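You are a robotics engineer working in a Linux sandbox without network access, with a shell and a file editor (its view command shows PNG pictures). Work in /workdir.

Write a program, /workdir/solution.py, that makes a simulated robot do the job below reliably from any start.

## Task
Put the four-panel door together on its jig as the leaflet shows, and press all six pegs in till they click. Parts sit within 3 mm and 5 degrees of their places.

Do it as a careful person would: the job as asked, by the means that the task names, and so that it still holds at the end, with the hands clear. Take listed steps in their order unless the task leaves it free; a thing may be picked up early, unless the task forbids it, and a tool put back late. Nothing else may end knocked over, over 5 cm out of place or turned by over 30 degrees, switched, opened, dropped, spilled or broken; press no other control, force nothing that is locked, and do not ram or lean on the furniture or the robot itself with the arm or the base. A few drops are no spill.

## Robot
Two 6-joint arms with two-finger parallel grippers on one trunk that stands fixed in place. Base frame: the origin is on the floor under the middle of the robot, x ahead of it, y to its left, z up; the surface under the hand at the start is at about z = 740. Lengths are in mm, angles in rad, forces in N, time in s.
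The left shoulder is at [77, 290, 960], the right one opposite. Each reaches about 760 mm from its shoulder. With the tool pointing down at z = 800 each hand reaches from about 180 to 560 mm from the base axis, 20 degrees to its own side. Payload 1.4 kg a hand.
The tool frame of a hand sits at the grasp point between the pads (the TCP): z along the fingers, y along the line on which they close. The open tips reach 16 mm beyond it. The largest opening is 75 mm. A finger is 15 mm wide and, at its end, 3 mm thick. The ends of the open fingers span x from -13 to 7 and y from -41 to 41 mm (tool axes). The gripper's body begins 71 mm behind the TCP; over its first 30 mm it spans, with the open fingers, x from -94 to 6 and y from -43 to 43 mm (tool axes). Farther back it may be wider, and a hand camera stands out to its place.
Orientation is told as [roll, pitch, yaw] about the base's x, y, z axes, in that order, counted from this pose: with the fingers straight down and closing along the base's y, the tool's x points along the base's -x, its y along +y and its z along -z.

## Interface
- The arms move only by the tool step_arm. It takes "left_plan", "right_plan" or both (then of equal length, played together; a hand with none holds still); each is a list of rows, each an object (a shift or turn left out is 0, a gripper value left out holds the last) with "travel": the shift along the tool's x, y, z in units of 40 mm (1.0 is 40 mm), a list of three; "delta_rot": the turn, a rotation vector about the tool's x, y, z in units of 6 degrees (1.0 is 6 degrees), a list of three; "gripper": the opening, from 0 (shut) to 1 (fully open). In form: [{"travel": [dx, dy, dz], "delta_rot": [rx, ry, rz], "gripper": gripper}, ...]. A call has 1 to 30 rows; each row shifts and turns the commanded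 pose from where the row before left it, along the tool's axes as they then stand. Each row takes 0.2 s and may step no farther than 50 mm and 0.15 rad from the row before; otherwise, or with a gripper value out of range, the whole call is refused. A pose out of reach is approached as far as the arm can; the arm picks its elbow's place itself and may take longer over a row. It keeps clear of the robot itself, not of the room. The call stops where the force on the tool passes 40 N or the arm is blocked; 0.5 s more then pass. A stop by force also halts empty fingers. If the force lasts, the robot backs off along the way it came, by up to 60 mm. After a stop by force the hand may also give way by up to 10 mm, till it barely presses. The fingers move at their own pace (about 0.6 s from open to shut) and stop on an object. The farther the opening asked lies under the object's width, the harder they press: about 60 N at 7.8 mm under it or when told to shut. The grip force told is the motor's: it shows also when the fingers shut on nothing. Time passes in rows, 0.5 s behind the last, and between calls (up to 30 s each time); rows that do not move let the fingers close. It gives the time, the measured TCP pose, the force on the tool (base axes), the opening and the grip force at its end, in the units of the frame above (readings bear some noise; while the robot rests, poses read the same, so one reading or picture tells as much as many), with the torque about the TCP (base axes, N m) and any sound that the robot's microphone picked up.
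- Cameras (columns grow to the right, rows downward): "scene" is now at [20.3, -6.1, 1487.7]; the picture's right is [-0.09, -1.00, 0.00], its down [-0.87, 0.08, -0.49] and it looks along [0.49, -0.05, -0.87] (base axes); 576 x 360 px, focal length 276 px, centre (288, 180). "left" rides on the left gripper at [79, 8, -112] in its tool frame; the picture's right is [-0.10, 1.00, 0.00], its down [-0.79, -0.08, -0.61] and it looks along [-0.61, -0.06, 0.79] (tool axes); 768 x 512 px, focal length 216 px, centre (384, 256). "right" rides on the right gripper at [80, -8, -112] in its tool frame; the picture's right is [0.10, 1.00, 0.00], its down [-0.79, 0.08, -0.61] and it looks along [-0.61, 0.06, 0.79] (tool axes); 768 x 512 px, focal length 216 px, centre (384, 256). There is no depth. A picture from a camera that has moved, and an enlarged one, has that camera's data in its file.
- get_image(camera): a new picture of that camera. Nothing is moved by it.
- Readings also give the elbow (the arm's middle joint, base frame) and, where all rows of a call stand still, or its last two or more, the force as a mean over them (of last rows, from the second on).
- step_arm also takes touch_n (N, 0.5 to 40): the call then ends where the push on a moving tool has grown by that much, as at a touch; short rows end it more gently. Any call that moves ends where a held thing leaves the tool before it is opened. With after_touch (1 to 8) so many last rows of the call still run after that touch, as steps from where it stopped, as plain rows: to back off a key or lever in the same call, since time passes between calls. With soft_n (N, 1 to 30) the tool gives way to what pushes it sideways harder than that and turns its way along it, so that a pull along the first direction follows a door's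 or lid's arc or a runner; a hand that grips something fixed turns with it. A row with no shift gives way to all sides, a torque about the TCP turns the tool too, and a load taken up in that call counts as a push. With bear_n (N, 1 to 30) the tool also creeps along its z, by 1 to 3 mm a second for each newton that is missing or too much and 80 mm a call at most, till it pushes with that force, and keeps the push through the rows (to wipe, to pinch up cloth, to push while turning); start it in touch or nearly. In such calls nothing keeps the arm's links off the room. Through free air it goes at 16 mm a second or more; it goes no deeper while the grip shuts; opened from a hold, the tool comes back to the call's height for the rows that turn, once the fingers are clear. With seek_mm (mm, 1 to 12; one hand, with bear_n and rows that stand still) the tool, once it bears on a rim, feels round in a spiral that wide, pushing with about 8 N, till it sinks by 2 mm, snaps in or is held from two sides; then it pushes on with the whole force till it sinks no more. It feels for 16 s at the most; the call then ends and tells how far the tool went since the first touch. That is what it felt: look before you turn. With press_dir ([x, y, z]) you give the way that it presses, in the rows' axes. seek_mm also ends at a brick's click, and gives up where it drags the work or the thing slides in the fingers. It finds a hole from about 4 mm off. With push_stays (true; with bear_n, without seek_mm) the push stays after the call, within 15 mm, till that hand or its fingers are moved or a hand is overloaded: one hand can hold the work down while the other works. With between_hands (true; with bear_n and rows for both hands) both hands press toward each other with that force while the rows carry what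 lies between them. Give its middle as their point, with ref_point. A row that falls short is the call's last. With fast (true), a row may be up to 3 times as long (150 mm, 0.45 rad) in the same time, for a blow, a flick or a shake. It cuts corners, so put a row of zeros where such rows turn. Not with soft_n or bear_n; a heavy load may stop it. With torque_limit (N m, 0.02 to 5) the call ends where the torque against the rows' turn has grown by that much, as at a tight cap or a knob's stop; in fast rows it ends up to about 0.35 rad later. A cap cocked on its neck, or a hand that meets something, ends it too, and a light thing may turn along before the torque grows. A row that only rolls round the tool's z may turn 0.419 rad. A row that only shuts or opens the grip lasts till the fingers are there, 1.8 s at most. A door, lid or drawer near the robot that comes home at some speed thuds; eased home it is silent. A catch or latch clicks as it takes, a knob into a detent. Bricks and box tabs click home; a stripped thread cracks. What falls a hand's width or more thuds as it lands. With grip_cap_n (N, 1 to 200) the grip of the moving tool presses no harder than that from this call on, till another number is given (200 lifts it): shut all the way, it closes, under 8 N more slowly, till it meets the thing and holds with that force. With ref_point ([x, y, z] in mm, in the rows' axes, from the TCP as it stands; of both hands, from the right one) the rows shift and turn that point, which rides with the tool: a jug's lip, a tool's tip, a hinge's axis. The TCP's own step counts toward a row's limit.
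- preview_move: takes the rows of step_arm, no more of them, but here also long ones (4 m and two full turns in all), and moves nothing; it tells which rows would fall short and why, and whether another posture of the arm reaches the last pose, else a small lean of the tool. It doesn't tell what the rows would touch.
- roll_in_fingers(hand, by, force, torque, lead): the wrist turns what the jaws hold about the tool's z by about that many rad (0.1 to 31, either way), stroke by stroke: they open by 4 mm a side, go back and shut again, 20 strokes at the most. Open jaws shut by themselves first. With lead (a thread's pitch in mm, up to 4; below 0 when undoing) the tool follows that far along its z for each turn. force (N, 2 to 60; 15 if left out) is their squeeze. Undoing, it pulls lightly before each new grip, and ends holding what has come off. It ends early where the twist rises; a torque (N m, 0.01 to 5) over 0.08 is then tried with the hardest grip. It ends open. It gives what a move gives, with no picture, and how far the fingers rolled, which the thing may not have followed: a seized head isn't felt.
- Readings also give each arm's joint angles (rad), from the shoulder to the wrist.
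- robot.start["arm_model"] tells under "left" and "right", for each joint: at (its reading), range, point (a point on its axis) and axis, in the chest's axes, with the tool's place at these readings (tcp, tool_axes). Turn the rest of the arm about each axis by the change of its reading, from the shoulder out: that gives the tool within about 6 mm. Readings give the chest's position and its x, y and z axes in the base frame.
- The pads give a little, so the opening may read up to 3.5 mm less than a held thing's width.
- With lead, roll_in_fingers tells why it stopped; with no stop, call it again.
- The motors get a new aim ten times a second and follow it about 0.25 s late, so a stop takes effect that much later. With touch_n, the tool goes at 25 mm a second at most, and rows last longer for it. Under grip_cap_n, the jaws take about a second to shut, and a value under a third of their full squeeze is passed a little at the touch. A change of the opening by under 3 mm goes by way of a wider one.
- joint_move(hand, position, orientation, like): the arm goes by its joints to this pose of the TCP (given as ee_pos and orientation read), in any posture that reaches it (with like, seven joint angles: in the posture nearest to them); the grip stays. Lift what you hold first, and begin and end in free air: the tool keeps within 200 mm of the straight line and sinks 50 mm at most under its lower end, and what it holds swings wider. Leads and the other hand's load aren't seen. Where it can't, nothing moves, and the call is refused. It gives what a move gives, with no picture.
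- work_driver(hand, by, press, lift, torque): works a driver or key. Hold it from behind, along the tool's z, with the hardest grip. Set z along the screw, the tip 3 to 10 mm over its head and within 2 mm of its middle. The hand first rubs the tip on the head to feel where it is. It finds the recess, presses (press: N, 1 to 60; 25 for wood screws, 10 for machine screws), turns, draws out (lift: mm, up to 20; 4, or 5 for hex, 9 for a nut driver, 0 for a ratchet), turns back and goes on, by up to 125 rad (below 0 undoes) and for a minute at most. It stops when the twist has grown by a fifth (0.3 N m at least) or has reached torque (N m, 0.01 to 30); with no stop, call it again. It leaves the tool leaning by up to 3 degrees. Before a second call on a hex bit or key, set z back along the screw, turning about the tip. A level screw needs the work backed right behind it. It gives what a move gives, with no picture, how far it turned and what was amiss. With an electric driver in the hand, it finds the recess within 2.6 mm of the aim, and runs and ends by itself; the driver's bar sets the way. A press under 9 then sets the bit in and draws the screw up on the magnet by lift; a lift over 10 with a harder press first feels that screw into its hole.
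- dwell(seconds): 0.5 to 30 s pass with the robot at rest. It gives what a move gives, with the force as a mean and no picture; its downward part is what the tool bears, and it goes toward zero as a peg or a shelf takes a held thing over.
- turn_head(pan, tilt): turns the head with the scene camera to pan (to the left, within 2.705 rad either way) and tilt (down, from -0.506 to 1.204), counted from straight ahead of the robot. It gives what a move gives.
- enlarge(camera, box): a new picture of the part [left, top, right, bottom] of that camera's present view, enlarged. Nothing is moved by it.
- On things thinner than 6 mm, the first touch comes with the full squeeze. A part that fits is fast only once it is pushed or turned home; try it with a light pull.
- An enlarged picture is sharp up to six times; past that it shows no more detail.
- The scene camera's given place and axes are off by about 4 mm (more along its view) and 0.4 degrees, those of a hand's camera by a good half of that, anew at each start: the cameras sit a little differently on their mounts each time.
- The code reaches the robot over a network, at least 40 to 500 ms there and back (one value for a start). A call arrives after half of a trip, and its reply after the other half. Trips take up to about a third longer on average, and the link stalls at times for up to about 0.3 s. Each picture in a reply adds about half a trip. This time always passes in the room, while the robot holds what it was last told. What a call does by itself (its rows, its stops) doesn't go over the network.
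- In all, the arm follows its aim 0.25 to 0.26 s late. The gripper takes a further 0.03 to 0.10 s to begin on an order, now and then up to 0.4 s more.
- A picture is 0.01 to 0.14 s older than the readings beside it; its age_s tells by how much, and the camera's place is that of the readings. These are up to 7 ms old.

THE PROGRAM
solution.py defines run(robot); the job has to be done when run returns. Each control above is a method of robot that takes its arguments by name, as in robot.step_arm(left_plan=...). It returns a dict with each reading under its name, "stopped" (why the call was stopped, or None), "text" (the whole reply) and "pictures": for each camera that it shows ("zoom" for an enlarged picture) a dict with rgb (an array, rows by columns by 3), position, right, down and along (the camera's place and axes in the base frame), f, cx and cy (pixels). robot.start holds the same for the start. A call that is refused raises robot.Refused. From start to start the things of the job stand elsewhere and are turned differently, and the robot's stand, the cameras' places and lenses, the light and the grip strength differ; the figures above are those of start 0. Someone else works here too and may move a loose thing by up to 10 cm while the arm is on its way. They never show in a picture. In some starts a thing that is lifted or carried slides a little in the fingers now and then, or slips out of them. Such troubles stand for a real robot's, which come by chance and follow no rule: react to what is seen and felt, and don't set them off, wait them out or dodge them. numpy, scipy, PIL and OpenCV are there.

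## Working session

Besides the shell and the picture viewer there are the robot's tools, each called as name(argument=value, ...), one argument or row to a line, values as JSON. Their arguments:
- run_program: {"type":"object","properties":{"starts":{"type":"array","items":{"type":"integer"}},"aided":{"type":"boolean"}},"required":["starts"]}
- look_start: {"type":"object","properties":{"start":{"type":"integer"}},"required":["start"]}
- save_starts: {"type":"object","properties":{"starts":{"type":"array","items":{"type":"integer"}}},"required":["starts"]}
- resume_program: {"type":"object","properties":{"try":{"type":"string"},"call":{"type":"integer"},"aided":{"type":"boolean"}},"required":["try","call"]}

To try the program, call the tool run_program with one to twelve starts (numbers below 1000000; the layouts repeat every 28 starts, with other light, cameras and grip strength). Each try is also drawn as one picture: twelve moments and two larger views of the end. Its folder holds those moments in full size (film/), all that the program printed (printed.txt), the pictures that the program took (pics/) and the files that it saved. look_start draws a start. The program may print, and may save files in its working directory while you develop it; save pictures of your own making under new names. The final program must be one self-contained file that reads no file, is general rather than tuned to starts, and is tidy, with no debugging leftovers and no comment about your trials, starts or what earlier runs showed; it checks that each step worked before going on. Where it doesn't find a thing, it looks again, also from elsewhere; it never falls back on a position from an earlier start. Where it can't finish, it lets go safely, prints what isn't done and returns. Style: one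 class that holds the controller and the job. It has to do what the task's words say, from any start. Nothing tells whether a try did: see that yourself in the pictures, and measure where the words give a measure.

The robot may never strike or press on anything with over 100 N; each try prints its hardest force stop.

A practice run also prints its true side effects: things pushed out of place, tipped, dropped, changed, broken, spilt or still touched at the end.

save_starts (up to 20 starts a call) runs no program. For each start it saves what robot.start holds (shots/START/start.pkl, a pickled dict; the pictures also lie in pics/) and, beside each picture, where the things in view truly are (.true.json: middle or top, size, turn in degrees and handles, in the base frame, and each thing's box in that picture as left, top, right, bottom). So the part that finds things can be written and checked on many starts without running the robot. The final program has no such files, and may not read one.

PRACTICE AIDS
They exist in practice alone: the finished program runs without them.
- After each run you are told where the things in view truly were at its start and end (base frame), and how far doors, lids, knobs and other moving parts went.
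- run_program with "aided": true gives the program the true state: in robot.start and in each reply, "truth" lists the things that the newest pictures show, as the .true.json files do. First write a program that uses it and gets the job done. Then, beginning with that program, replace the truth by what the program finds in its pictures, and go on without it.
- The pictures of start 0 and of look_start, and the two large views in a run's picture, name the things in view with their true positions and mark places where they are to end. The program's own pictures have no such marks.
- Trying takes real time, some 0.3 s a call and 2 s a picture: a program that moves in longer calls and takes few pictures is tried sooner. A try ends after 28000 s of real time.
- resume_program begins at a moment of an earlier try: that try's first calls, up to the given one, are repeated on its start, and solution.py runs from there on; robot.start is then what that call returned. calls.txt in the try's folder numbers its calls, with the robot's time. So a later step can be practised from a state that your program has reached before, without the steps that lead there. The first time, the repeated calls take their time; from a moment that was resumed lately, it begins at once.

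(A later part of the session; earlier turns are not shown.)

```bash
cd /workdir && sed -n 1,195p src/55_survey.py; cat src/60_plan.py
```

```text
    # ---------------------------------------------------------------- finding things

    @staticmethod
    def distance(kind, points):
        """Signed distance of points, in a thing's own axes, from its blocks."""
        planes, points = SHAPES[kind].planes, np.asarray(points)
        depths = planes[..., :3] @ points.reshape(-1, 3).T + planes[..., 3:]
        return depths.max(1).min(0).reshape(points.shape[:-1])

    def footprint(self, t, level=9):
        """Distance of each cell of the table's map from a thing."""
        local = apply(inv(t.pose), TABLE_MAP)
        local[..., 2] = level
        near = np.hypot(local[..., 0], local[..., 1]) < SHAPES[t.kind].radius + 40
        away = np.full(near.shape, 40.0)
        away[near] = self.distance(t.kind, local[near])
        return away

    def apart(self, a, b):
        """How far two things are from each other, as seen from above."""
        local = apply(inv(flat(*b.pose[:2, 3], 0, yaw_of(b.pose))) @ a.pose, SHAPES[a.kind].edges[:, :3])
        local[:, 2] = 7
        return self.distance(b.kind, local).min()

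    def without(self, *things):
        return [t for t in self.things if not any(t is other for other in things)]

    def map_table(self):
        """Enlarged pictures from the head, and how much each cell of the table's map looks like each material."""
        whole = self.picture("scene")
        camera = self.camera_pose(whole)
        tiles = [self.picture("scene", whole, camera, (x, y, TABLE_Z), 3)
                 for x, side in ((640, 480), (310, 440)) for y in (-side, 0, side)]
        for picture in [whole] + tiles:
            pixel = self.project(picture, camera, TABLE_MAP)
            inside = ((pixel > 2) & (pixel < np.array(picture["rgb"].shape[1::-1]) - 2)).all(-1)
            seen = self.sample(cv2.GaussianBlur(picture["image"], (0, 0), .7), pixel)
            image = seen if picture is whole else np.where(inside[..., None], seen, image)
        colour = self.chroma(image)
        image *= np.exp(4.9 - np.median(colour[..., 2][self.mismatch(colour, TABLE) < 2]))
        return SimpleNamespace(whole=whole, tiles=tiles, camera=camera, image=image, maps=self.likeness({"image": image}, .3))

    def matches(self, kind, layers, yaws):
        """For each cell, how well a thing of this kind fits there, and at which yaw.

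        Each layer is a map with the band of distances from the thing in which it should be high.
        """
        reach = int(SHAPES[kind].radius / CELL) + 8
        steps = np.arange(-reach, reach + 1) * CELL
        scores = []
        for yaw in yaws:
            score = 0
            for layer, level, low, high in layers:
                cells = np.stack(np.broadcast_arrays(steps[:, None], steps[None], level), -1)
                away = self.distance(kind, apply(flat(0, 0, 0, -yaw), cells))
                band = ((away > low) & (away < high)).astype(np.float32)
                score = score + cv2.filter2D(layer, -1, band / band.sum(), borderType=cv2.BORDER_CONSTANT)
            scores.append(score / len(layers))
        return np.max(scores, 0), np.asarray(yaws)[np.argmax(scores, 0)]

    def match_at(self, kind, score, yaw, doubt):
        cell = np.unravel_index(score.argmax(), score.shape)
        return thing(kind, flat(*TABLE_MAP[cell][:2], TABLE_Z, yaw[cell]), doubt)

    def find_fixtures(self, view):
        """The jig, the rack and the pegs that stand in it; None unless they show clearly."""
        table, dark = view.maps[..., TABLE], view.maps[..., [MAT, RACK, PEG]].sum(-1)
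        wood = view.maps[..., WOOD] + view.maps[..., ORANGE]
        score, yaw = self.matches("jig", [(dark + wood, 4, -np.inf, 0), (wood, 12, -np.inf, 0), (table, 4, 4, 14)],
                                  np.arange(-.6, .61, .05))
        jig = self.match_at("jig", score, yaw, TOUCHED)
        outside = self.footprint(jig, 4) > 6
        score, yaw = self.matches("rack", [(dark * outside, 9, -np.inf, 0), (table, 9, 7, 13)], np.arange(0, np.pi, .06))
        rack = self.match_at("rack", score, yaw, TOUCHED)
        self.fit(view.tiles, view.camera, np.zeros((6, 6)), [jig, rack], [jig, rack], (5, 3, 2))
        if not (self.seen(jig) and self.seen(rack)):
            return None
        jig.doubt, rack.doubt = None, RESTING
        return [jig, rack] + [thing("peg", T, STANDS / 2) for T in rack.pose @ SOCKETS]

    def find_parts(self, view):
        """The missing parts that show on the map, lying flat on the table or the jig's board."""
        fixed, wanted = [t for t in self.things if not t.rides], {kind: self.missing(kind) for kind in GRASPS}
        free = np.min([self.footprint(t, 14 if t is self.jig else 9) for t in fixed if t.kind != "peg"], 0) > 4
        board = self.footprint(self.jig, 4) < 8
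        ground = view.maps[..., TABLE] + view.maps[..., MAT] * board
        wood = view.maps[..., WOOD] + view.maps[..., RACK] * ~board
        scores = {kind: self.matches(kind, [((view.maps[..., ORANGE] if kind == "panel" else wood) * free, 9, -np.inf, 1),
                                            (np.maximum(ground, .7 * ~free), 9, 8, 14)], np.arange(0, np.pi, np.pi / 48))
                  for kind in wanted if wanted[kind]}
        parts = []
        for _ in range(2 * sum(wanted.values())):
            kinds = [kind for kind in scores if sum(t.kind == kind for t in parts) < wanted[kind]]
            kind = max(kinds, key=lambda kind: scores[kind][0].max(), default=None)
            if kind is None or scores[kind][0].max() < .65:
                break
            part = self.match_at(kind, *scores[kind], TOUCHED)
            if self.distance("jig", apply(inv(self.jig.pose) @ part.pose, (0, 0, 4))) < 0:
                part.pose[2, 3], part.fallen = TABLE_Z + BOARD, True
            self.fit(view.tiles, view.camera, np.zeros((6, 6)), fixed + parts + [part], [part], (5, 3, 2))
            self.trace("found", part, round(float(scores[kind][0].max()), 2), part.found, part.shown)
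            taken = self.footprint(part) < 8
            for other in scores if self.seen(part) else [kind]:
                scores[other][0][taken] = 0
            if self.seen(part):
                part.doubt = RESTING
                parts.append(part)
        return parts

    def face_stile(self, view, stile):
        """Turn the stile's axes so that its holes, and so its groove, are at +x."""
        spots = np.array([(x, k * RAIL_PITCH + y, THICK) for x in (5.7, 7.7, 9.7) for y in (-2, 0, 2) for k in (-1, 0, 1)])
        shade = [0, 0]
        for tile in view.tiles:
            pixels = self.project(tile, view.camera, apply(stile.pose, [spots, spots * (-1, 1, 1)]))
            inside = ((pixels > 2) & (pixels < np.array(tile["rgb"].shape[1::-1]) - 2)).all((0, 2))
            shade += (self.sample(tile["image"], pixels).mean(-1) * inside).sum(1)
        if shade[1] < shade[0]:
            stile.pose = stile.pose @ flat(0, 0, 0, np.pi)

    def map_clutter(self, view):
        """Signed distance of each cell from whatever else stands about, and from the table's edge."""
        odd = self.mismatch(self.chroma(cv2.blur(view.image, (3, 3))), TABLE) > 2.5
        known = [self.footprint(t, 4 if t.kind == "jig" else 9) for t in self.things if not t.rides]
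        odd &= (np.min(known, 0) > 16) & (TABLE_MAP[..., 0] > 300)
        odd = cv2.morphologyEx(odd.astype(np.uint8), cv2.MORPH_CLOSE, np.ones((3, 3)))
        _, labels, stats, _ = cv2.connectedComponentsWithStats(cv2.morphologyEx(odd, cv2.MORPH_OPEN, np.ones((4, 4))))
        odd = ((stats[labels, cv2.CC_STAT_AREA] * CELL ** 2 > 3000) & (labels > 0)).astype(np.uint8)
        return CELL * (cv2.distanceTransform(1 - odd, cv2.DIST_L2, 5) - cv2.distanceTransform(odd, cv2.DIST_L2, 5))

    def ground(self, points, things):
        """The height of what lies under each of these points."""
        sky = points.mean(0) + (0, 0, 3e4)
        return sky[2] + self.cast(sky, points - sky, things)[0] * (points - sky)[:, 2]

    def rested(self, kind, x, y, yaw, things, roll=0):
        """The pose in which a part, rolled about its length and let down, comes to rest on these things."""
        rolled = pose(turn=(roll, 0, 0) if kind == "rail" else (0, roll, 0)) @ pose((0, 0, -THICK / 2))
        points = apply(rolled, SHAPES[kind].edges[:, :3])
        least = self.ground(apply(flat(x, y, TABLE_Z, yaw), points), things) - points[:, 2]
        slopes = [(-.2, .2) if roll else (None, None)] * 2
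        z, dx, dy = linprog((1, 0, 0), -np.c_[np.ones(len(points)), points[:, :2]], -least, bounds=[(0, None)] + slopes).x
        return flat(x, y, z, yaw) @ pose(turn=np.arctan([dy, -dx, 0])) @ rolled

    def lean_on(self, part, things, eye):
        """Move a part along the line of sight, which a picture leaves open, till it just touches what is under it."""
        shifts = np.arange(-15, 40)[:, None] * unit(eye - part.pose[:3, 3])
        points = apply(part.pose, SHAPES[part.kind].edges[::2, :3]) + shifts[:, None]
        gaps = [points[..., 2] - TABLE_Z] + [self.distance(t.kind, apply(inv(t.pose), points)) for t in things]
        part.pose = moved(part.pose, shifts[np.argmax(np.min(gaps, (0, 2)) > -1.5)])

    def search(self, view, lost, things):
        """Find a part about where it was lost, though it may lean or lie on these things; None if it doesn't show."""
        middle = np.r_[lost.pose[:2, 3], TABLE_Z + THICK]
        pictures = [self.picture("scene", view.whole, view.camera, middle, 3 if lost.kind == "stile" else 4)]
        near = [thing(t.kind, t.pose, RESTING) for t in things if np.linalg.norm(t.pose[:3, 3] - middle) < 380]

        def explained(extra, tracked, reaches):
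            self.fit(pictures, view.camera, np.zeros((6, 6)), near + extra, tracked, reaches)
            for t in tracked:
                t.doubt = None
            return sum(t.found for t in tracked)

        before, best, most = explained([], near, (5, 3, 2)), None, 20
        spread = np.linspace(0, 1 + lost.searches % 3, 400)[:, None] ** .7 * (40, 40, .6)
        rolls, lost.searches = itertools.cycle((0, .9, 0, -.9, 0, np.pi / 2)), lost.searches + 1
        for (x, y, yaw), roll in zip(self.random.normal((*middle[:2], yaw_of(lost.pose)), spread), rolls):
            part = thing(lost.kind, self.rested(lost.kind, x, y, yaw, near, roll), LEANS * (2, 2, .5, 1, 1, 2))
            if explained([part], [part], (5, 3, 2)) > max(most, .6 * part.shown):
                self.lean_on(part, near, view.camera[:3, 3])
                gain = explained([part], near + [part], (2,)) - before
                if gain > max(most, .5 * part.shown):
                    best, most = part, gain
                    if gain > .85 * part.shown:
                        break
        self.trace("searched", lost, best, most, best and (best.found, best.shown))
        if best:
            best.fallen = apply(best.pose, SHAPES[best.kind].corners)[:, 2].max() > TABLE_Z + THICK + 5 or best.pose[2, 2] < .8
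            best.pose = best.pose if best.fallen else flat(*best.pose[:2, 3], TABLE_Z, yaw_of(best.pose))
            best.doubt = LEANS / 2 if best.fallen else RESTING
        return best

    def racked(self):
        """The pegs that stand in the rack."""
        return [t for t in self.loose("peg") if not t.rides and self.apart(t, self.rack) < 0]

    def place_fixtures(self, view):
        """Take note of where the jig and the rack stand. If one has moved, so has all that is on it."""
        found = self.find_fixtures(view)
        if not self.things and not found:
            raise Setback("the jig and the peg rack can't be made out")
        self.things = self.things or found
        self.jig, self.rack = self.things[:2]
        for old, new, load in zip(self.things, found or (), ([t for t in self.things if t.placed], self.racked())):

    # ---------------------------------------------------------------- planning

    def room(self, arm, poses):
        """How far the joints stay from their limits at true TCP poses."""
        back = pose(-arm.shift)
        return self.joints(arm, back @ poses, self.joints(arm, back @ self.tool(arm))[0] - arm.q)[1]

    def gaps(self, points, ignore=None):
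        """Distance of points from the things on the table. Clutter is taken to rise from its rim."""
        gap = self.sample(self.clutter, (points - TABLE_MAP[0, 0])[..., 1::-1] / CELL + .5)
        gap = np.minimum(np.maximum(gap, .8 * gap + .6 * (points[..., 2] - TABLE_Z - 20)), 30)
        low = points[..., 2] < TABLE_Z + 70
        for t in self.things:
            kind = "room for a peg" if t.kind == "peg" else t.kind
            reach = SHAPES[kind].radius + 30
            near = low & (abs(points[..., 1] - t.pose[1, 3]) < reach) & (abs(points[..., 0] - t.pose[0, 3]) < reach)
            if t is not ignore and not t.rides and near.any():
                gap[near] = np.minimum(gap[near], self.distance(kind, apply(inv(t.pose), points[near])))
        return gap

    def clearance(self, poses, opening, ignore=None, off_table=True, held=np.zeros((0, 3))):
        """The least room round the hand and points of what it holds. All but its body may be let near the table."""
        if not len(poses):
            return np.zeros(0)
        jaw = FINGER + (0, opening / 2, 0)
        points = np.tensordot(poses[:, :3, :3], np.vstack([held, jaw, jaw * (1, -1, 1), BODY]), (2, 1)).swapaxes(1, 2)
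        points = points + poses[:, None, :3, 3]
        height = points[..., 2] - TABLE_Z
        height[:, :-len(BODY)] += 0 if off_table else 20
        gap = np.minimum(self.gaps(points, ignore), height)
        gap[:, -len(BODY):] -= 8
        return gap.min(1)

    def grasp_costs(self, part, places, spare=SPARE_OPENING, fine=False):
        """For each arm and grasp, the cost of holding the part at all these places; inf where it can't.

        Fine work is dearer near the ends of an arm's reach, and so is a grasp much like one that was botched.
        """
        ways = GRASPS[part.kind]
        poses = np.array(places)[:, None] @ ways.poses
        room = np.array([self.room(arm, poses).min(0) for arm in self.arms.values()])
        gap, reached = np.zeros(len(ways.cost)), room.max(0) > .05
        if reached.any():
            gap[reached] = np.min([self.clearance(T[reached], ways.width + spare, part) for T in poses], 0)
        cost = ways.cost + .15 / np.clip(room, .01, .3) + 4 / np.clip(gap, 1, 6) + 50 * fine * np.maximum(.2 - room, 0)
        misses = np.zeros(cost.shape)
        for name, T in self.botched:
            misses[HANDS.index(name)] += (abs(poses - T) * (50, 50, 50, 1)).max((2, 3)).min(0) < 12
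        return np.where((room > .05) & (gap > 2.5) & (misses < 2), cost + 3 * misses, np.inf)

    @staticmethod
    def turns_for(part, y):
        """The turns, 0 or half round, in which a part may go into its place."""
        if part.kind == "stile":
            return [0]
        if part.kind == "rail":
            return [turn for turn, side in ((0, 1), (np.pi, -1)) if part.groove == -side * np.sign(y)]
        return [0, np.pi]

    def slot_costs(self, part, slots):
        """The cost of each arm and grasp for sliding a part in, by its place and its turn."""
        start, end = SLIDES[part.kind]
        unfit = np.where(GRASPS[part.kind].rakes, np.inf, 0)
        return {(slot, turn): unfit + self.grasp_costs(
                    part, self.jig.pose @ flats((start, end, end), slot[2] + np.array([0, -4, 4]), BOARD, turn), 6, True)
                for slot in slots for turn in self.turns_for(part, slot[2])}

    def free_spots(self, part):
        """Poses on the open table, before the robot, where a part can be passed on or gripped anew."""
        size = SHAPES[part.kind].corners[:, :2].max(0) + 10
        outline = np.array([(x, y, 9, 1) for x, y in itertools.product(*(np.linspace(-s, s, int(s / 8) + 2) for s in size))])
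        x, y, yaw = np.meshgrid(range(260, 581, 40), range(-560, 561, 40), np.arange(12) * np.pi / 6)
        spots = flats(x, y, TABLE_Z, yaw).reshape(-1, 4, 4)
        points = (spots @ outline.T).swapaxes(1, 2)[..., :3]
        aside = self.distance("room to work", apply(inv(self.jig.pose), points)).min(1) > 0
        return spots[aside & (self.gaps(points, part).min(1) > 12) & (points[..., 0].min(1) > 215)]

    def route(self, part, there):
        """The cheapest way of a part to a place, given the costs there, or to a spot where it is put down first."""
        arms, ways = list(self.arms.values()), GRASPS[part.kind].poses
        here = self.grasp_costs(part, [part.pose])
        routes = [(here + cost, None, slot, turn) for (slot, turn), cost in there.items()]
        if there and np.isfinite(here.min()) and min(r[0].min() for r in routes) > 7:
            onward = np.min(list(there.values()), 0)
            spots = self.free_spots(part)
            reach = np.array([self.room(arm, spots[:, None] @ ways) for arm in arms]).swapaxes(0, 1)
            reach = np.where(reach > .05, .15 / np.clip(reach, .01, .3), np.inf)
            rough = (here + reach).min((1, 2)) + (onward + reach).min((1, 2))
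            for spot in spots[np.argsort(rough + np.hypot(spots[:, 0, 3] - 350, spots[:, 1, 3]) / 400)[:20]]:
                cost = self.grasp_costs(part, [spot])
                routes.append((here + cost + (cost + onward).min() + 2, spot, None, 0))
        cost, spot, slot, turn = min(routes, key=lambda r: r[0].min(), default=(here + np.inf, None, None, 0))
        arm, way = np.unravel_index(cost.argmin(), cost.shape)
        return SimpleNamespace(part=part, cost=cost.min(), arm=arms[arm], grasp=ways[way], spot=spot, slot=slot, turn=turn)
```

```bash
cd /workdir && cat src/70_handle.py
```

```text
    # ---------------------------------------------------------------- handling parts

    def use(self, arm):
        """Clear the way for an arm."""
        for other in self.arms.values():
            if other is not arm and not other.parked:
                self.park(other)

    def loose(self, kind):
        return [t for t in self.things if t.kind == kind and not t.placed]

    def sight(self, arm, part, **options):
        """Look at a part that has to be in view; if it doesn't show, once more from higher up."""
        for rise in (0, 15):
            if rise:
                self.glide(arm, self.above(arm, self.tool(arm), rise))
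            tool = self.look(arm, [part], **options)
            if tool is not None and self.seen(part):
                return tool
        if part.kind == "peg":
            part.fallen = True
        else:
            self.forget(part)
        raise Setback("the %s isn't where it was" % part.kind)

    def approach(self, arm, part, place, opening, heights):
        """Come down toward a TCP pose given in a part's axes, looking at the part from each height."""
        self.use(arm)
        self.travel(arm, self.above(arm, part.pose @ place, heights[0]), grip=opening)
        self.sight(arm, part)
        planned = None
        for _ in range(3):
            goal = part.pose @ place
            if self.room(arm, goal) < .01 or self.clearance(goal[None], opening, part)[0] < 0:
                break
            if planned is not None and np.linalg.norm(twist(planned, goal) * LEVER) < 10:
                return tool
            self.glide(arm, self.above(arm, goal, heights[1]))
            planned, tool = goal, self.sight(arm, part)
        raise Setback("the %s lies differently" % part.kind)

    def pick(self, arm, part, grasp):
        """Grip a part and measure how it sits in the fingers."""
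        width = GRASPS[part.kind].width
        self.botched.append((arm.name, part.pose @ grasp))
        self.approach(arm, part, grasp, width + SPARE_OPENING, (65, 22))
        self.glide(arm, part.pose @ grasp, stride=10)
        self.settle(arm, part.pose @ grasp, 1.5, 3)
        self.set_grip(arm, 0, grip_cap_n=GRASPS[part.kind].force)
        if not -4.5 < arm.width - width < 2.5:
            raise Setback("the fingers missed the %s" % part.kind)
        self.botched.pop()
        self.look(arm, [part])
        arm.held, arm.grasp, arm.origin = part, inv(self.tool(arm)) @ part.pose, part.pose
        part.rides, part.fallen, part.doubt = True, False, RESTING

    def let_go(self, arm, level, spare):
        """Open the fingers from a part that rests at this height, and rise."""
        part, tool = arm.held, self.tool(arm)
        T = tool @ arm.grasp
        self.set_grip(arm, arm.width + spare)
        part.pose, part.rides, arm.held = flat(*T[:2, 3], level, yaw_of(T)), False, None
        self.glide(arm, self.above(arm, tool, 30), stride=10, free=False)

    def put_down(self, arm, spot):
        part = arm.held
        self.use(arm)
        self.travel(arm, self.above(arm, spot @ inv(arm.grasp), 25))
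        self.look(arm)
        self.glide(arm, moved(spot, [0, 0, -2]) @ inv(arm.grasp), stride=8, free=False)
        self.let_go(arm, spot[2, 3], SPARE_OPENING)
        self.look(arm, [part])

    def lay_open(self, part):
        """Move a part to where it can be seen from all sides."""
        cost = self.grasp_costs(part, [part.pose])
        if not np.isfinite(cost.min()):
            return self.nudge(part) if part.fallen else self.fetch(part)
        side, way = np.unravel_index(cost.argmin(), cost.shape)
        arm = self.arms[HANDS[side]]
        self.pick(arm, part, GRASPS[part.kind].poses[way])
        self.release(arm)

    def bring(self, kind, uses):
        """Pick up a part, by way of the table if need be. Returns the arm and the place that the part is for.

        uses tells for a part what each arm and grasp costs at each place.
        """
        for _ in range(9):
            costs = [(self.grasp_costs(part, [part.pose]).min(), part) for part in self.loose(kind)]
            handy = [part for cost, part in sorted(costs, key=lambda pair: pair[0]) if np.isfinite(cost)]
            far = [part for cost, part in costs if not np.isfinite(cost)]
            if kind == "rail" and handy and handy[0].groove is None:
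                if not self.inspect(handy[0]):
                    self.lay_open(handy[0])
                continue
            routes = (self.route(part, uses(part)) for part in handy)
            route = next((route for route in routes if np.isfinite(route.cost)), None)
            if route is None and not far:
                for part in handy:
                    part.groove = None
                raise Setback("no fitting %s can be found and gripped" % kind)
            if route is None:
                self.fetch(min(far, key=lambda part: part.pose[0, 3]))
                continue
            self.trace("route", route.slot, route.cost, route.arm.name, route.part.pose[:2, 3], route.grasp[:3, 3], route.grasp[:3, 2],
                       route.spot is not None and (route.spot[:2, 3], yaw_of(route.spot)))
            arm, part = route.arm, route.part
            self.pick(arm, part, route.grasp)
            if route.spot is None:
                arm.grasp, arm.origin = [arm.grasp, arm.origin] @ flat(0, 0, 0, route.turn)
                part.groove = part.groove and part.groove * round(np.cos(route.turn))
                return arm, route.slot
            self.put_down(arm, route.spot)
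        raise Setback("the %s can't be gripped the right way" % kind)

    def held_at(self, arm, lead, x, y, yaw, z, force):
        """The TCP's goal for a point lead of the held part to be at (x, y) on the jig and bear on it; yaw in degrees."""
        T = self.jig.pose @ flat(x, y, BOARD + z, np.radians(yaw))
        return self.bearing(arm, T @ inv(arm.grasp @ flat(*lead)), self.jig.pose[:3, :2] @ force, apply(T, (0, 0, THICK / 2)))

    def on_jig(self, part, point=(0, 0, 0)):
        return apply(inv(self.jig.pose) @ part.pose, point)

    def rails(self):
        """The rails on the jig, from right to left."""
        return sorted((t for t in self.things if t.kind == "rail" and t.placed), key=lambda t: self.on_jig(t)[1])

    def stile(self):
        return next(t for t in self.things if t.kind == "stile")

    def caught(self, part, slot):
        """Whether a part lies in line with its place, and so far in that it can be pushed home."""
        T = inv(self.jig.pose) @ part.pose
        x, y, z = T[:3, 3]
        return CAUGHT[part.kind] < x < slot[1] + 5 and abs(y - slot[2]) < 10 and z < BOARD + 6 and abs(T[1, 0]) < .12

    def enter_rail(self, arm, slot):
        """Put one corner of the tenon into the mortise, bring it to that side, then straighten and push."""
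        part, (_, home, y) = arm.held, slot

        def goal(x, aside, yaw=0, z=-1, force=(0, 0)):
            return self.held_at(arm, (RAIL_END, 0), x, y + aside, yaw, z, force)

        self.travel(arm, goal(-24, 3, 8, 28))
        self.look(arm)
        for low, force in ((-1.5, .7), (-1, 1.5), (-3, 2), (0, 3), (-5, 3)):
            self.glide(arm, goal(-22, 3, 8, 7))
            self.look(arm)
            self.glide(arm, goal(-17, 3, 8, low - 3.5), goal(8, 3, 8, low, (force, 0)), stride=4, free=False)
            self.glide(arm, goal(8, 2, 8, low, (force, 0)), goal(8, -6, 8, low, (force, -2 * force)),
                       goal(12, -5, 2, low, (force, -force)), goal(18, -3, force=(force, 0)), goal(27, 0, force=(force, 0)),
                       stride=4, free=False)
            self.look(arm, learn=False)
            self.trace("rail", part, force)
            if 10 < home - self.on_jig(part)[0] < 14:
                self.glide(arm, goal(22, 0, force=(3, 0)), stride=4, free=False)
                self.look(arm, learn=False)
                self.trace("rail again", part)
            if self.caught(part, slot):
                self.glide(arm, goal(22 - max(home - self.on_jig(part)[0], 0), 0, -np.sign(y)), stride=3, free=False)
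                self.let_go(arm, TABLE_Z + BOARD, 12)
                return
            self.glide(arm, goal(-15, 0, 0, 0), stride=6, free=False)
        raise Setback("the rail's tenon doesn't go in")

    def enter_between_rails(self, arm, slot):
        """Lead a panel or muntin in between the rails' tenons, outer corner first, and on into the grooves."""
        part, side = arm.held, int(np.sign(slot[2]))
        lead, rails = 27.3 if part.kind == "panel" else 4.6, [self.rails()[k] for k in (1, 1 + side)]

        def goal(x, y, yaw=0, z=0, force=0):
            return self.held_at(arm, (lead, 0), x, y + drift, -side * yaw, z, (force, 0))

        drift = 0
        self.travel(arm, goal(-146, slot[2], 6, 28))
        self.look(arm, rails)
        for low, force in ((0, 0), (-2, .7), (0, 1.5), (-4, 2)):
            self.glide(arm, goal(-145, slot[2], 6, 7))
            self.look(arm, rails)
            inner, outer = (self.on_jig(rail, (-RAIL_END, 0, 0)) for rail in rails)
            play = side * (outer[1] - inner[1]) - 2 * (TENON_SIDE + TONGUE_SIDE)
            first = outer[1] - side * (TENON_SIDE + TONGUE_SIDE + max(3, play / 2))
            middle = inner[1] + side * (TENON_SIDE + TONGUE_SIDE + max(2, play / 2))
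            x = max(inner[0], outer[0])
            self.trace("play", inner, outer, play)
            self.glide(arm, goal(x - 11, first, 6, low - 1.5), stride=5, free=False)
            self.glide(arm, goal(x + 1, first, 6, low), goal(x + 1, middle + side, 6, low), goal(x + 10, middle, 0, low - 1.5),
                       goal(x + 17, middle, 0, low - 1.5, force), stride=3, free=False)
            self.look(arm, rails, learn=False)
            self.trace("between", part, *rails)
            front = self.on_jig(part, (lead, 0, 0))
            if front[0] > x + 5 and front[2] < BOARD + 5:
                self.glide(arm, goal(-84, (2 * middle + slot[2]) / 3, 0, low - 1.5, force), stride=3, free=False)
                self.look(arm, rails, learn=False)
                self.trace("entered", part, *rails)
            if self.caught(part, slot):
                self.let_go(arm, TABLE_Z + BOARD, 8)
                return
            self.glide(arm, goal(-143, middle, 0, 0), stride=6, free=False)
            drift -= np.clip(.7 * (front[1] - middle), -3, 3)
        raise Setback("the %s doesn't go in between the rails" % part.kind)

    def enter_stile(self, arm, slot):
        """Tap the stile aslant onto the three tenons, one after the other. Each that is in follows it sideways."""
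        part, rails = arm.held, self.rails()
        side = 1 if inv(arm.grasp)[1, 3] > 0 else -1
        taps = {k: iter(enumerate(TAPS)) for k in (-side, 0, side)}
        slants, drift = {-side: (4, 4), 0: (4, 3.2), side: (2.6, 0)}, 0

        def tenon(k):
            return self.on_jig(rails[k + 1], (-RAIL_END, 0, 0))

        def mortise(k):
            return self.on_jig(part, (17, k * RAIL_PITCH, 0)) - tenon(k)

        def goal(k, depth, aside, slant, z=-.5, force=(0, 0)):
            return self.held_at(arm, (17, k * RAIL_PITCH), *tenon(k)[:2] + (depth, aside), side * slant, z, force)

        self.travel(arm, goal(-side, -8, 0, 4, 25))
        self.look(arm, rails)
        self.glide(arm, goal(-side, -6, 0, 4, 6))
        self.look(arm, rails)
        self.glide(arm, goal(-side, -6, 0, 4, -1.5), stride=5, free=False)
        while (k := next((k for k in taps if mortise(k)[0] < 8.3), None)) is not None:
            count, (aside, sweep) = next(taps[k], (None, (0, 0)))
            if count is None:
                raise Setback("the stile doesn't go onto the tenons")
            (slant, last), y, sweep = slants[k], aside + drift, side * sweep
            self.glide(arm, goal(k, min(mortise(k)[0], 3), y - sweep, slant, force=(-.6, 0)), goal(k, 9, y - sweep, slant),
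                       goal(k, 9, y + sweep, slant, force=(.5, sweep / 3)),
                       goal(k, 11.5, y + sweep / 2, last, force=(min(1.5 + count / 2, 5), 0)), stride=2.5, free=False)
            self.look(arm, rails, learn=False)
            self.trace("tapped", k, count, aside, sweep, round(drift, 1), mortise(k), part, [round(tenon(j)[1], 1) for j in (-1, 0, 1)])
            drift -= 0 if sweep else np.clip(.7 * (mortise(k)[1] - aside), -3, 3)
        self.glide(arm, goal(0, 11, -tenon(0)[1], 0), stride=2.5, free=False)
        self.look(arm, learn=False)
        self.let_go(arm, TABLE_Z + BOARD, 6)

    def vantages(self, x, y):
        """Bring a hand's camera over a point of the jig, in one way after the other."""
        ways = [(arm, self.jig.pose @ grasp_pose(x, y, yaw, tilt, 70), abs(yaw) + 2 * abs(tilt - .2) + 3 * arm.parked)
                for arm in self.arms.values() for yaw in (0, -.5, .5) for tilt in (.2, .4, .6)]
        ways.sort(key=lambda way: way[2] + .15 / np.clip(self.room(*way[:2]), 1e-3, .3))
        for arm, goal, _ in ways[:3]:
            self.use(arm)
            self.travel(arm, goal, grip=75)
            yield arm
        raise Setback("the door can't be made out")

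    def overlook(self, targets, x=-95, y=0):
        """Look at things on the jig from above a point of it; from elsewhere too if they don't show."""
        for arm in self.vantages(x, y):
            if self.look(arm, targets) is not None and all(self.seen(t) for t in targets):
                return

    def seek(self, arm, part, guesses):
        """Look for a part on the jig at one pose after the other. Returns whether it was found."""
        before = part.pose
        for part.pose in guesses:
            if self.look(arm, [part] + self.rails()) is not None and self.seen(part):
                return True
        part.pose = before
        return False

    def push_stance(self, start, end, level):
        """The cost, the arm and the first TCP pose of the best way to move the shut fingertips over the jig."""
        way = np.r_[end - start, 0]
        poses = np.array([grasp_pose(0, 0, np.arctan2(way[1], way[0]) + turn, tilt, 4 + level)
                          for turn in (np.pi / 2, -np.pi / 2) for tilt in np.arange(-.3, .65, .1)])
        poses[:, :2, 3] = start - 12 * poses[:, :2, 2]
        poses, ends = self.jig.pose @ poses, self.jig.pose @ pose(way) @ poses
        awkward = 4 / np.clip(self.clearance(poses, 0), .1, 6) + 4 * (np.tile(np.arange(-.3, .65, .1), 2) - .2) ** 2
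        cost = np.array([awkward + .15 / np.clip(self.room(arm, np.array([poses, ends])).min(0), 1e-3, .3) + 2 * arm.parked
                         for arm in self.arms.values()])
        side, k = np.unravel_index(cost.argmin(), cost.shape)
        return cost.min(), self.arms[HANDS[side]], poses[k]

    def push(self, start, end, targets, missing=None, level=BOARD):
        """Move the shut fingertips from start to end, both in the jig's axes, and lift them again.

        With missing, a function that tells how far the work has yet to go, they creep on till it is there.
        """
        start, end = np.array(start, float), np.array(end, float)
        _, arm, first = self.push_stance(start, end, level)
        ahead = unit(end - start)

        def tips(at, z=0):
            return moved(first, self.jig.pose[:3, :3] @ np.r_[at - start, z])

        self.trace("push", arm.name, first[:3, 2])
        self.use(arm)
        self.travel(arm, tips(start, 22), grip=0)
        self.look(arm, targets)
        self.glide(arm, tips(start), stride=10)
        self.glide(arm, tips(end), stride=4, free=False)
        for _ in range(10 if missing else 0):
            self.look(arm, targets, learn=False)
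            self.trace("creep", end, missing(), *targets)
            if missing() < .4 or not all(self.seen(t) for t in targets):
                break
            end = end + ahead * np.clip(.7 * missing(), .8, 1.5)
            self.glide(arm, tips(end), free=False)
        self.glide(arm, tips(end - 12 * ahead), tips(end - 12 * ahead, 35), stride=10, free=False)
        return arm

    def nudge(self, part):
        """Push a fallen part off what it leans on, or topple it from its edge, the way that leaves it most level."""
        others = [thing("room for a peg", t.pose) if t.kind == "peg" else t for t in self.without(part)]
        outline, normal = apply(part.pose, SHAPES[part.kind].edges[:, :3]), part.pose[:3, 2]
        yaw, on_edge, options = yaw_of(part.pose), abs(normal[2]) < .45, []
        for angle, length in itertools.product(yaw + np.arange(8) * np.pi / 4, (25, 50, 90)):
            axes = flat(*outline[:, :2].mean(0), TABLE_Z, angle)
            local = apply(inv(axes), outline)
            met = local[abs(local[:, 1]) < 5]
            rear, top = met[:, 0].min(), met[met[:, 0] < met[:, 0].min() + 12, 2].max()
            lane = apply(axes, [(x, y, 0) for x in np.arange(rear - 17, rear + length, 3) for y in (-8, 0, 8)])
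            level = self.ground(lane, others).max() - TABLE_Z
            rests = [self.rested(part.kind, *apply(axes, (x, 0, 0))[:2], yaw, others) for x in np.linspace(0, length, 7)]
            heights, uphill = np.array([T[2, 3] for T in rests]) - TABLE_Z, -normal @ axes[:3, 0]
            if level < top - 6 and np.diff(heights).max() < 3 and (on_edge or uphill < .14):
                level = max(level, top - 14) if on_edge else level
                start, end = apply(inv(self.jig.pose) @ axes, [(rear - 12, 0, 0), (rear + length - 3, 0, 0)])[:, :2]
                cost = self.push_stance(start, end, level)[0] + heights[-1] / 4 + 30 * np.linalg.norm(rests[-1][2, :2])
                cost += length * (1 + 2 * np.cos(angle)) / 50 - 5 * on_edge * abs(uphill) + self.random.uniform(0, 3)
                options.append((cost, start, end, level, rests[-1]))
        cost, start, end, level, rest = min(options, key=lambda option: option[0], default=[np.inf] * 5)
        self.trace("nudge", cost, start, end, level)
        if cost > 55:
            raise Setback("the fallen %s can neither be gripped nor pushed" % part.kind)
        self.push(start, end, [part], level=level)
        part.pose = rest
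        self.forget(part)
        self.survey()

    def seat(self, part):
        """Push a part along the jig till it sits in its place."""
        _, home, y = part.placed
        rear = SHAPES[part.kind].corners[:, 0].max() + 3
        spots = (-90, 90) if part.kind == "stile" else (0,)
        for extra in (8, 12, 16, 22, None):
            backs = [self.on_jig(part, (0, spot, 0)) for spot in spots]
            short = [home - back[0] for back in backs]
            part.seated = max(short) < (1 if part.kind in ("stile", "rail") else 2) + .7 * (extra is None)
            if part.seated:
                return
            if extra is None:
                raise Setback("the %s doesn't go home" % part.kind)
            x, aside, _ = backs[np.argmax(short)] if min(short) < 1 else self.on_jig(part)
            pusher = self.push((x - rear - 8, aside), (home - rear + extra, aside), [part])
            way = twist(part.pose, self.jig.pose @ flat(home, y, BOARD))
            guesses = [moved(part.pose, way * share) for share in np.linspace(1, 0, int(max(short) / 15) + 2)]
            any(self.seek(arm, part, guesses) for arm in itertools.chain([pusher], self.vantages(home, y)))
            self.trace("pushed", part, *self.rails())

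    def close_rails(self):
        """Push the end rails in against the panels, so that the three tenons stand as the stile's mortises do."""
        rails = self.rails()
        self.overlook(rails)
        for side in (1, -1):
            rail = rails[1 + side]
            splay = side * (self.on_jig(rail, (-RAIL_END, 0, 0)) - self.on_jig(rails[1], (-RAIL_END, 0, 0)))[1] - RAIL_PITCH
            self.trace("splay", side, splay, *rails)
            if splay > 1.5:
                self.push((-98, self.on_jig(rail, (-42, 0, 0))[1] + side * 28), (-98, side * (RAIL_PITCH + 16.6)), [rail])
                self.overlook(rails)

    def square(self, within):
        """Push the loose stile along itself till the door is square within so many mm."""
        stile = self.stile()
        for _ in range(4):
            self.overlook([stile], -110)
            x, y, _ = self.on_jig(stile)
            self.trace("square", stile)
            if abs(y) < within:
                return
            side = np.sign(y)
            self.push((x, y + side * 141), (x, y + side * 133), [stile], lambda: side * self.on_jig(stile)[1])
        if abs(y) > 2:
            raise Setback("the door stays out of square")
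```

```bash
cd /workdir && cat exp/dev.py exp/full.py exp/e32.py exp/e33.py off.py; ls -d runs/035*; ls runs/035_start57 | grep -v jpg
```

```text
import pickle,os,time,sys,json
np.set_printoptions(precision=1,suppress=True,linewidth=200)
class Proxy:
    def __init__(s,r,n=0): s._r=r; s.n=n; s.start=r.start; s.Refused=r.Refused; s.t=0; s.open_at=None
    def __getattr__(s,k):
        f=getattr(s._r,k)
        def g(**kw):
            if s.n>LIMIT: raise OverBudget()
            if s.open_at and k=="step_arm":
                for plan in ("left_plan","right_plan"):
                    if plan in kw: kw[plan][max(len(kw[plan])-2,0)]["gripper"]=s.open_at
                s.open_at=None
            s.n+=1; r=f(**kw)
            if r.get("time_s"): s.t=r["time_s"]
            if r.get("stopped"): LOG("STOPPED",r["stopped"])
            if "short" in r["text"] or "reach" in r["text"]: LOG("TEXT",r["text"][:200].replace("\n"," | "))
            i=r["text"].find("heard")
            if i>=0: LOG("SOUND",r["text"][i:i+120].replace("\n"," | "),r.get("heard"))
            s.last=r
            return r
        return g
C=None; DUMP=False; LIMIT=1100
class OverBudget(Exception): pass
def LOG(*a):
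    with open("log.txt","a") as f: print(f"[{C.robot.n if C else 0}]",*a,file=f)
def P6(T,ref=None):
    if ref is not None: T=inv(ref)@T
    e=Rotation.from_matrix(T[:3,:3]).as_euler("xyz",degrees=True)
    return "(%.1f %.1f %.1f | %.1f %.1f %.1f)"%(*T[:3,3],*e)
def draw(p,res,s=1):
    im=np.clip(255*(p['rgb'][:,:,::-1]/255.)**.8,0,255).astype(np.uint8)
    im=cv2.resize(im,None,fx=s,fy=s,interpolation=cv2.INTER_CUBIC)
    for e in res.edges:
        if e.picture is p:
            for u,tr,er in zip(e.pixel,e.trust,e.error):
                c=(0,255,0) if tr>.2 and abs(er)<2.5*e.noise else (0,0,255) if tr>.2 else (255,128,0)
                cv2.circle(im,(int(u[0]*s*16-8),int(u[1]*s*16-8)),12,c,-1,cv2.LINE_AA,4)
    return im
def trace(self,what,*a):
    if what=="follow":
        arm,path,free,far=a
        with open("follow.pkl","ab") as f: pickle.dump((self.robot.n,arm.name,np.array(path),free,far,arm.way.copy(),arm.lag.copy(),arm.q.copy(),arm.held and arm.held.kind),f)
    elif what=="SETBACK" and not isinstance(a[0],Setback):
        import traceback; LOG("SETBACK ERROR",traceback.format_exc())
    elif what=="look":
        arm,pics,res,near,worked,d=a
        LOG("look",arm.name,"ok" if worked else "FAIL",d[:3],np.degrees(d[3:])," ".join(f"{t.kind[:2]}{'*' if t.rides else ''}:{t.found}/{t.shown}" for t in near if t.shown>9))
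        if DUMP: pickle.dump(([{k:v for k,v in p.items() if k!='image'} for p in pics],self.gains[arm.name],res.camera,near,arm.mount,arm.width),open(f'l{self.robot.n:04d}.pkl','wb'))
        for k,p in enumerate(pics): cv2.imwrite(f"v{self.robot.n:04d}_{k}.jpg",draw(p,res),[1,85])
    else: LOG(what,*[x.kind[:2]+P6(x.pose,self.jig.pose) if hasattr(x,'kind') else x for x in a])
DoorAssembly.trace=trace
_play=DoorAssembly.play
def play(self,arm,poses,grip=None,**o):
    r=_play(self,arm,poses,grip,**o)
    with open("joints.txt","a") as f: print(self.robot.n,arm.side,int(bool(r["stopped"])),*np.r_[self.joints(arm,arm.command)[0],arm.q,arm.force,r[arm.name+"_moment"],np.delete(r[arm.name+"_joint angles"],2)].round(5).tolist(),file=f)
    return r
DoorAssembly.play=play
_look=DoorAssembly.look
def look(self,arm,*a,**k):
    g=arm.grasp if arm.held else None; r=_look(self,arm,*a,**k)
    if g is not None and arm.held and np.linalg.norm(twist(g,arm.grasp)*(1,1,1,50,50,50))>2.5: LOG("SLID",arm.held.kind,twist(g,arm.grasp)*(1,1,1,57,57,57))
    return r
DoorAssembly.look=look
def checkpoint(c,name):
    r=c.robot; st={k:v for k,v in c.__dict__.items() if k not in("robot","troubles")}
    pickle.dump((r.n,r.start,st),open(f"cp_{name}.pkl","wb")); LOG("checkpoint",name,"t=%.0f"%r.t)
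def begin(robot,resume=None):
    global C
    if resume and robot.start["time_s"]>1:
        n,start,st=pickle.load(open(resume,"rb")); c=DoorAssembly.__new__(DoorAssembly); c.__dict__.update(st)
        c.robot=Proxy(robot,n); c.troubles=Setback,ValueError,robot.Refused; c.robot.start=start; C=c; return c,True
    C=c=DoorAssembly(Proxy(robot)); return c,False
def true_world(c):
    s=int(os.getcwd().split("start")[-1].split("_")[0])%28; T={}
    for cam in ('scene','left','right'):
        for t in json.load(open(f'/workdir/shots/{s}/pics/000_{cam}.true.json'))['things']: T[(t['name'],tuple(t['centre']))]=t
    tr=list(T.values()); pg=min([t for t in tr if 'peg' in t['name']],key=lambda t:t['centre'][0])['centre']
    c.jig=thing('jig',flat(pg[0]+151,pg[1]+194,740)); c.things=[c.jig,thing('rack',flat(pg[0]+90,pg[1],740),RESTING)]
    c.things+=[thing('peg',flat(pg[0]+36*k,pg[1],744),RESTING*(1,1,0,0,0,0)) for k in range(6)]
    for t in tr:
        kind={'end rail':'rail','lock rail':'rail','short muntin':'muntin','raised panel':'panel','loose door stile':'stile'}.get(t['name'])
        if kind:
            o=thing(kind,flat(*t['centre'][:2],740,np.radians(t['yaw'])+(-np.pi/2 if kind=='rail' else np.pi/2)),RESTING); o.name=t['name']; o.groove=int(o.name=='end rail'); c.things.append(o)
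def grasp_at(x,y,yaw,tilt,clear=3):
    z=clear+16*np.cos(tilt)+max(6.5*np.sin(tilt),-5*np.sin(tilt))
    return flat(x,y,z,yaw)@pose(turn=(0,-tilt,0))@DOWN
T0=time.time()
_map=DoorAssembly.map_table
def map_table(self):
    v=_map(self); cv2.imwrite(f"m{self.robot.n:04d}.jpg",np.clip(v.image[::-1,::-1,::-1],0,255).astype(np.uint8)); return v
DoorAssembly.map_table=map_table
_persist=DoorAssembly.persist
def persist(self,step,*a):
    r=_persist(self,step,*a)
    if step.__name__ in("seat","set_peg","take_stock","square"):
        self.cp=getattr(self,"cp",0)+1; checkpoint(self,"%02d"%self.cp); LOG("cpu %.0f wall %.0f"%(time.process_time(),time.time()-T0))
    return r
DoorAssembly.persist=persist
def run(robot):
    c,res=begin(robot,RESUME)
    try: c.run()
    except OverBudget: print("OVER BUDGET")
RESUME=None; DUMP=False
def run(robot):
    c,res=begin(robot,None)
    rng=np.random.default_rng(int(os.getcwd().split("start")[-1]))
    try:
        for arm in c.arms.values(): c.persist(c.calibrate,arm)
        c.persist(c.survey)
        for arm in c.arms.values(): c.persist(c.find_bearings,arm)
        for k in range(6):
            try:
                mouth=c.mouth(HOLES[k%3])
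                arm,peg,grasp,take,head=c.peg_route(mouth)
                c.draw_peg(arm,peg,grasp,take); here=c.tool(arm)
                there=flat(*mouth,head)@flat(0,0,20)@inv(arm.grasp)
                c.travel(arm,there); c.look(arm,[peg])
                d=unit((there-here)[:3,3]*(1,1,0))*rng.uniform(0,90)
                c.travel(arm,moved(here,d+(0,0,rng.uniform(20,35)))); LOG("drop at",(c.tool(arm)@arm.grasp)[:3,3])
                c.set_grip(arm,30); c.things=[t for t in c.things if t is not peg]; arm.held=None
            except Setback as e:
                print("setback",k,e); LOG("SETBACK",e)
        for arm in c.arms.values(): c.park(arm)
        v=c.map_table(); v.maps=None
        for t in v.tiles: t.pop("image")
        pickle.dump((v,c.things,c.gains),open("view.pkl","wb"))
    except (OverBudget,Setback) as e: print("END",repr(e))
LIMIT=200
# full run up to the pegs, with parts dropped on purpose during carries
RESUME=None; DUMP=False; LIMIT=800
RNG=np.random.default_rng(int(os.getcwd().split("start")[-1].split("_")[0])); DROPS=[0]
_travel=DoorAssembly.travel; _follow=DoorAssembly.follow
def travel(self,arm,goal,grip=None):
    self.drop=bool(arm.held) and arm.held.kind!="peg" and grip is None and DROPS[0]<5 and self.apart(thing(arm.held.kind,goal@arm.grasp),self.jig)<0 and RNG.random()<.45
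    return _travel(self,arm,goal,grip)
def follow(self,arm,path,free=True,**o):
    if getattr(self,"drop",False):
        self.drop=False; DROPS[0]+=1
        near=[k for k,q in enumerate(path) if k>4 and min(self.apart(thing(arm.held.kind,self.forward(arm,q)@arm.grasp),t) for t in self.things if t is not arm.held)<0]
        k=int(RNG.choice(near or [len(path)-1]))
        if k>26: _follow(self,arm,path[:k-10],free=False); path=path[k-10:]; k=10
        self.robot.open_at=min((arm.width+14)/75,1); LOG("DROP",k,len(path))
        _follow(self,arm,path[:k+1],free=False); self.lose(arm)
    return _follow(self,arm,path,free,**o)
DoorAssembly.travel=travel; DoorAssembly.follow=follow
def square(self,within): raise OverBudget()
DoorAssembly.square=square
def run(robot):
    c,res=begin(robot,RESUME)
    try: c.run()
    except OverBudget: print("END",c.robot.n)
# offline controller from a checkpoint
import sys; sys.path.insert(0,'/workdir')
from tools import *
import types,time,glob
src=open('/workdir/src/00_head.py').read()+"\n\n"+"".join(open(f).read() for f in sorted(glob.glob('/workdir/src/[1-8]*.py')))
exec(compile(src,'offsrc','exec'))
np.set_printoptions(precision=1,suppress=True,linewidth=200)
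def P6(T,ref=None):
    if ref is not None: T=inv(ref)@T
    e=Rotation.from_matrix(T[:3,:3]).as_euler("xyz",degrees=True)
    return "(%.1f %.1f %.1f | %.1f %.1f %.1f)"%(*T[:3,3],*e)
def ctrl(f,quiet=False):
    n,start,st=pickle.load(open(f,'rb'))
    c=DoorAssembly(SimpleNamespace(start=start,Refused=KeyError)); 
    for k,v in st.items(): setattr(c,k,v)
    for t in c.things:
        t.searches=0; t.fallen=getattr(t,'fallen',False); t.seated=getattr(t,'seated',bool(t.placed))
    for a in c.arms.values(): a.oriented=True
    c.trace=(lambda *a:None) if quiet else lambda what,*a:print(what,*[x.kind[:2]+P6(x.pose,c.jig.pose) if hasattr(x,'kind') else x for x in a])
    return c
def feed(c,run,n):
    """scene pictures from pics/n_scene.png on"""
    def pic(name,whole=None,camera=None,around=None,zoom=1):
        if whole is None: p=load(f'{run}/pics/{n:03d}_scene.png')
        else:
            ps=[load(f) for k in range(1,9) for f in glob.glob(f'{run}/pics/{n+k:03d}_zoom.png')]
            ps=[p for p in ps if np.allclose(p['along'],whole['along'],atol=1e-3)]
            p=min(ps,key=lambda p:np.linalg.norm((c.project(p,camera,around)-(288,180))/(288,180))+abs(p['f']/whole['f']-zoom)*.05); p['zoom']=p['f']/whole['f']
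        p['image']=p['rgb'].astype(np.float32)*c.gains[name]; return p
    c.picture=pic; c.robot.turn_head=lambda **k:None; c.note=lambda r:None
    for a in c.arms.values(): a.parked=True
def show(c,p,cam,things,out,s=2):
    im=cv2.resize(p['rgb'][:,:,::-1].copy(),None,fx=s,fy=s,interpolation=cv2.INTER_CUBIC)
    e=c.expected_edges(p,cam,c.things,things)
    for u in e.pixel: cv2.circle(im,(int(u[0]*s*16-8),int(u[1]*s*16-8)),12,(0,255,0),-1,cv2.LINE_AA,4)
    cv2.imwrite(out,im)
runs/035_start57
runs/035_start61
runs/035_start91
runs/035_start93
calls.txt
cp_01.pkl
cp_02.pkl
film.png
joints.txt
log.txt
printed.txt
solution.py
view.pkl
```

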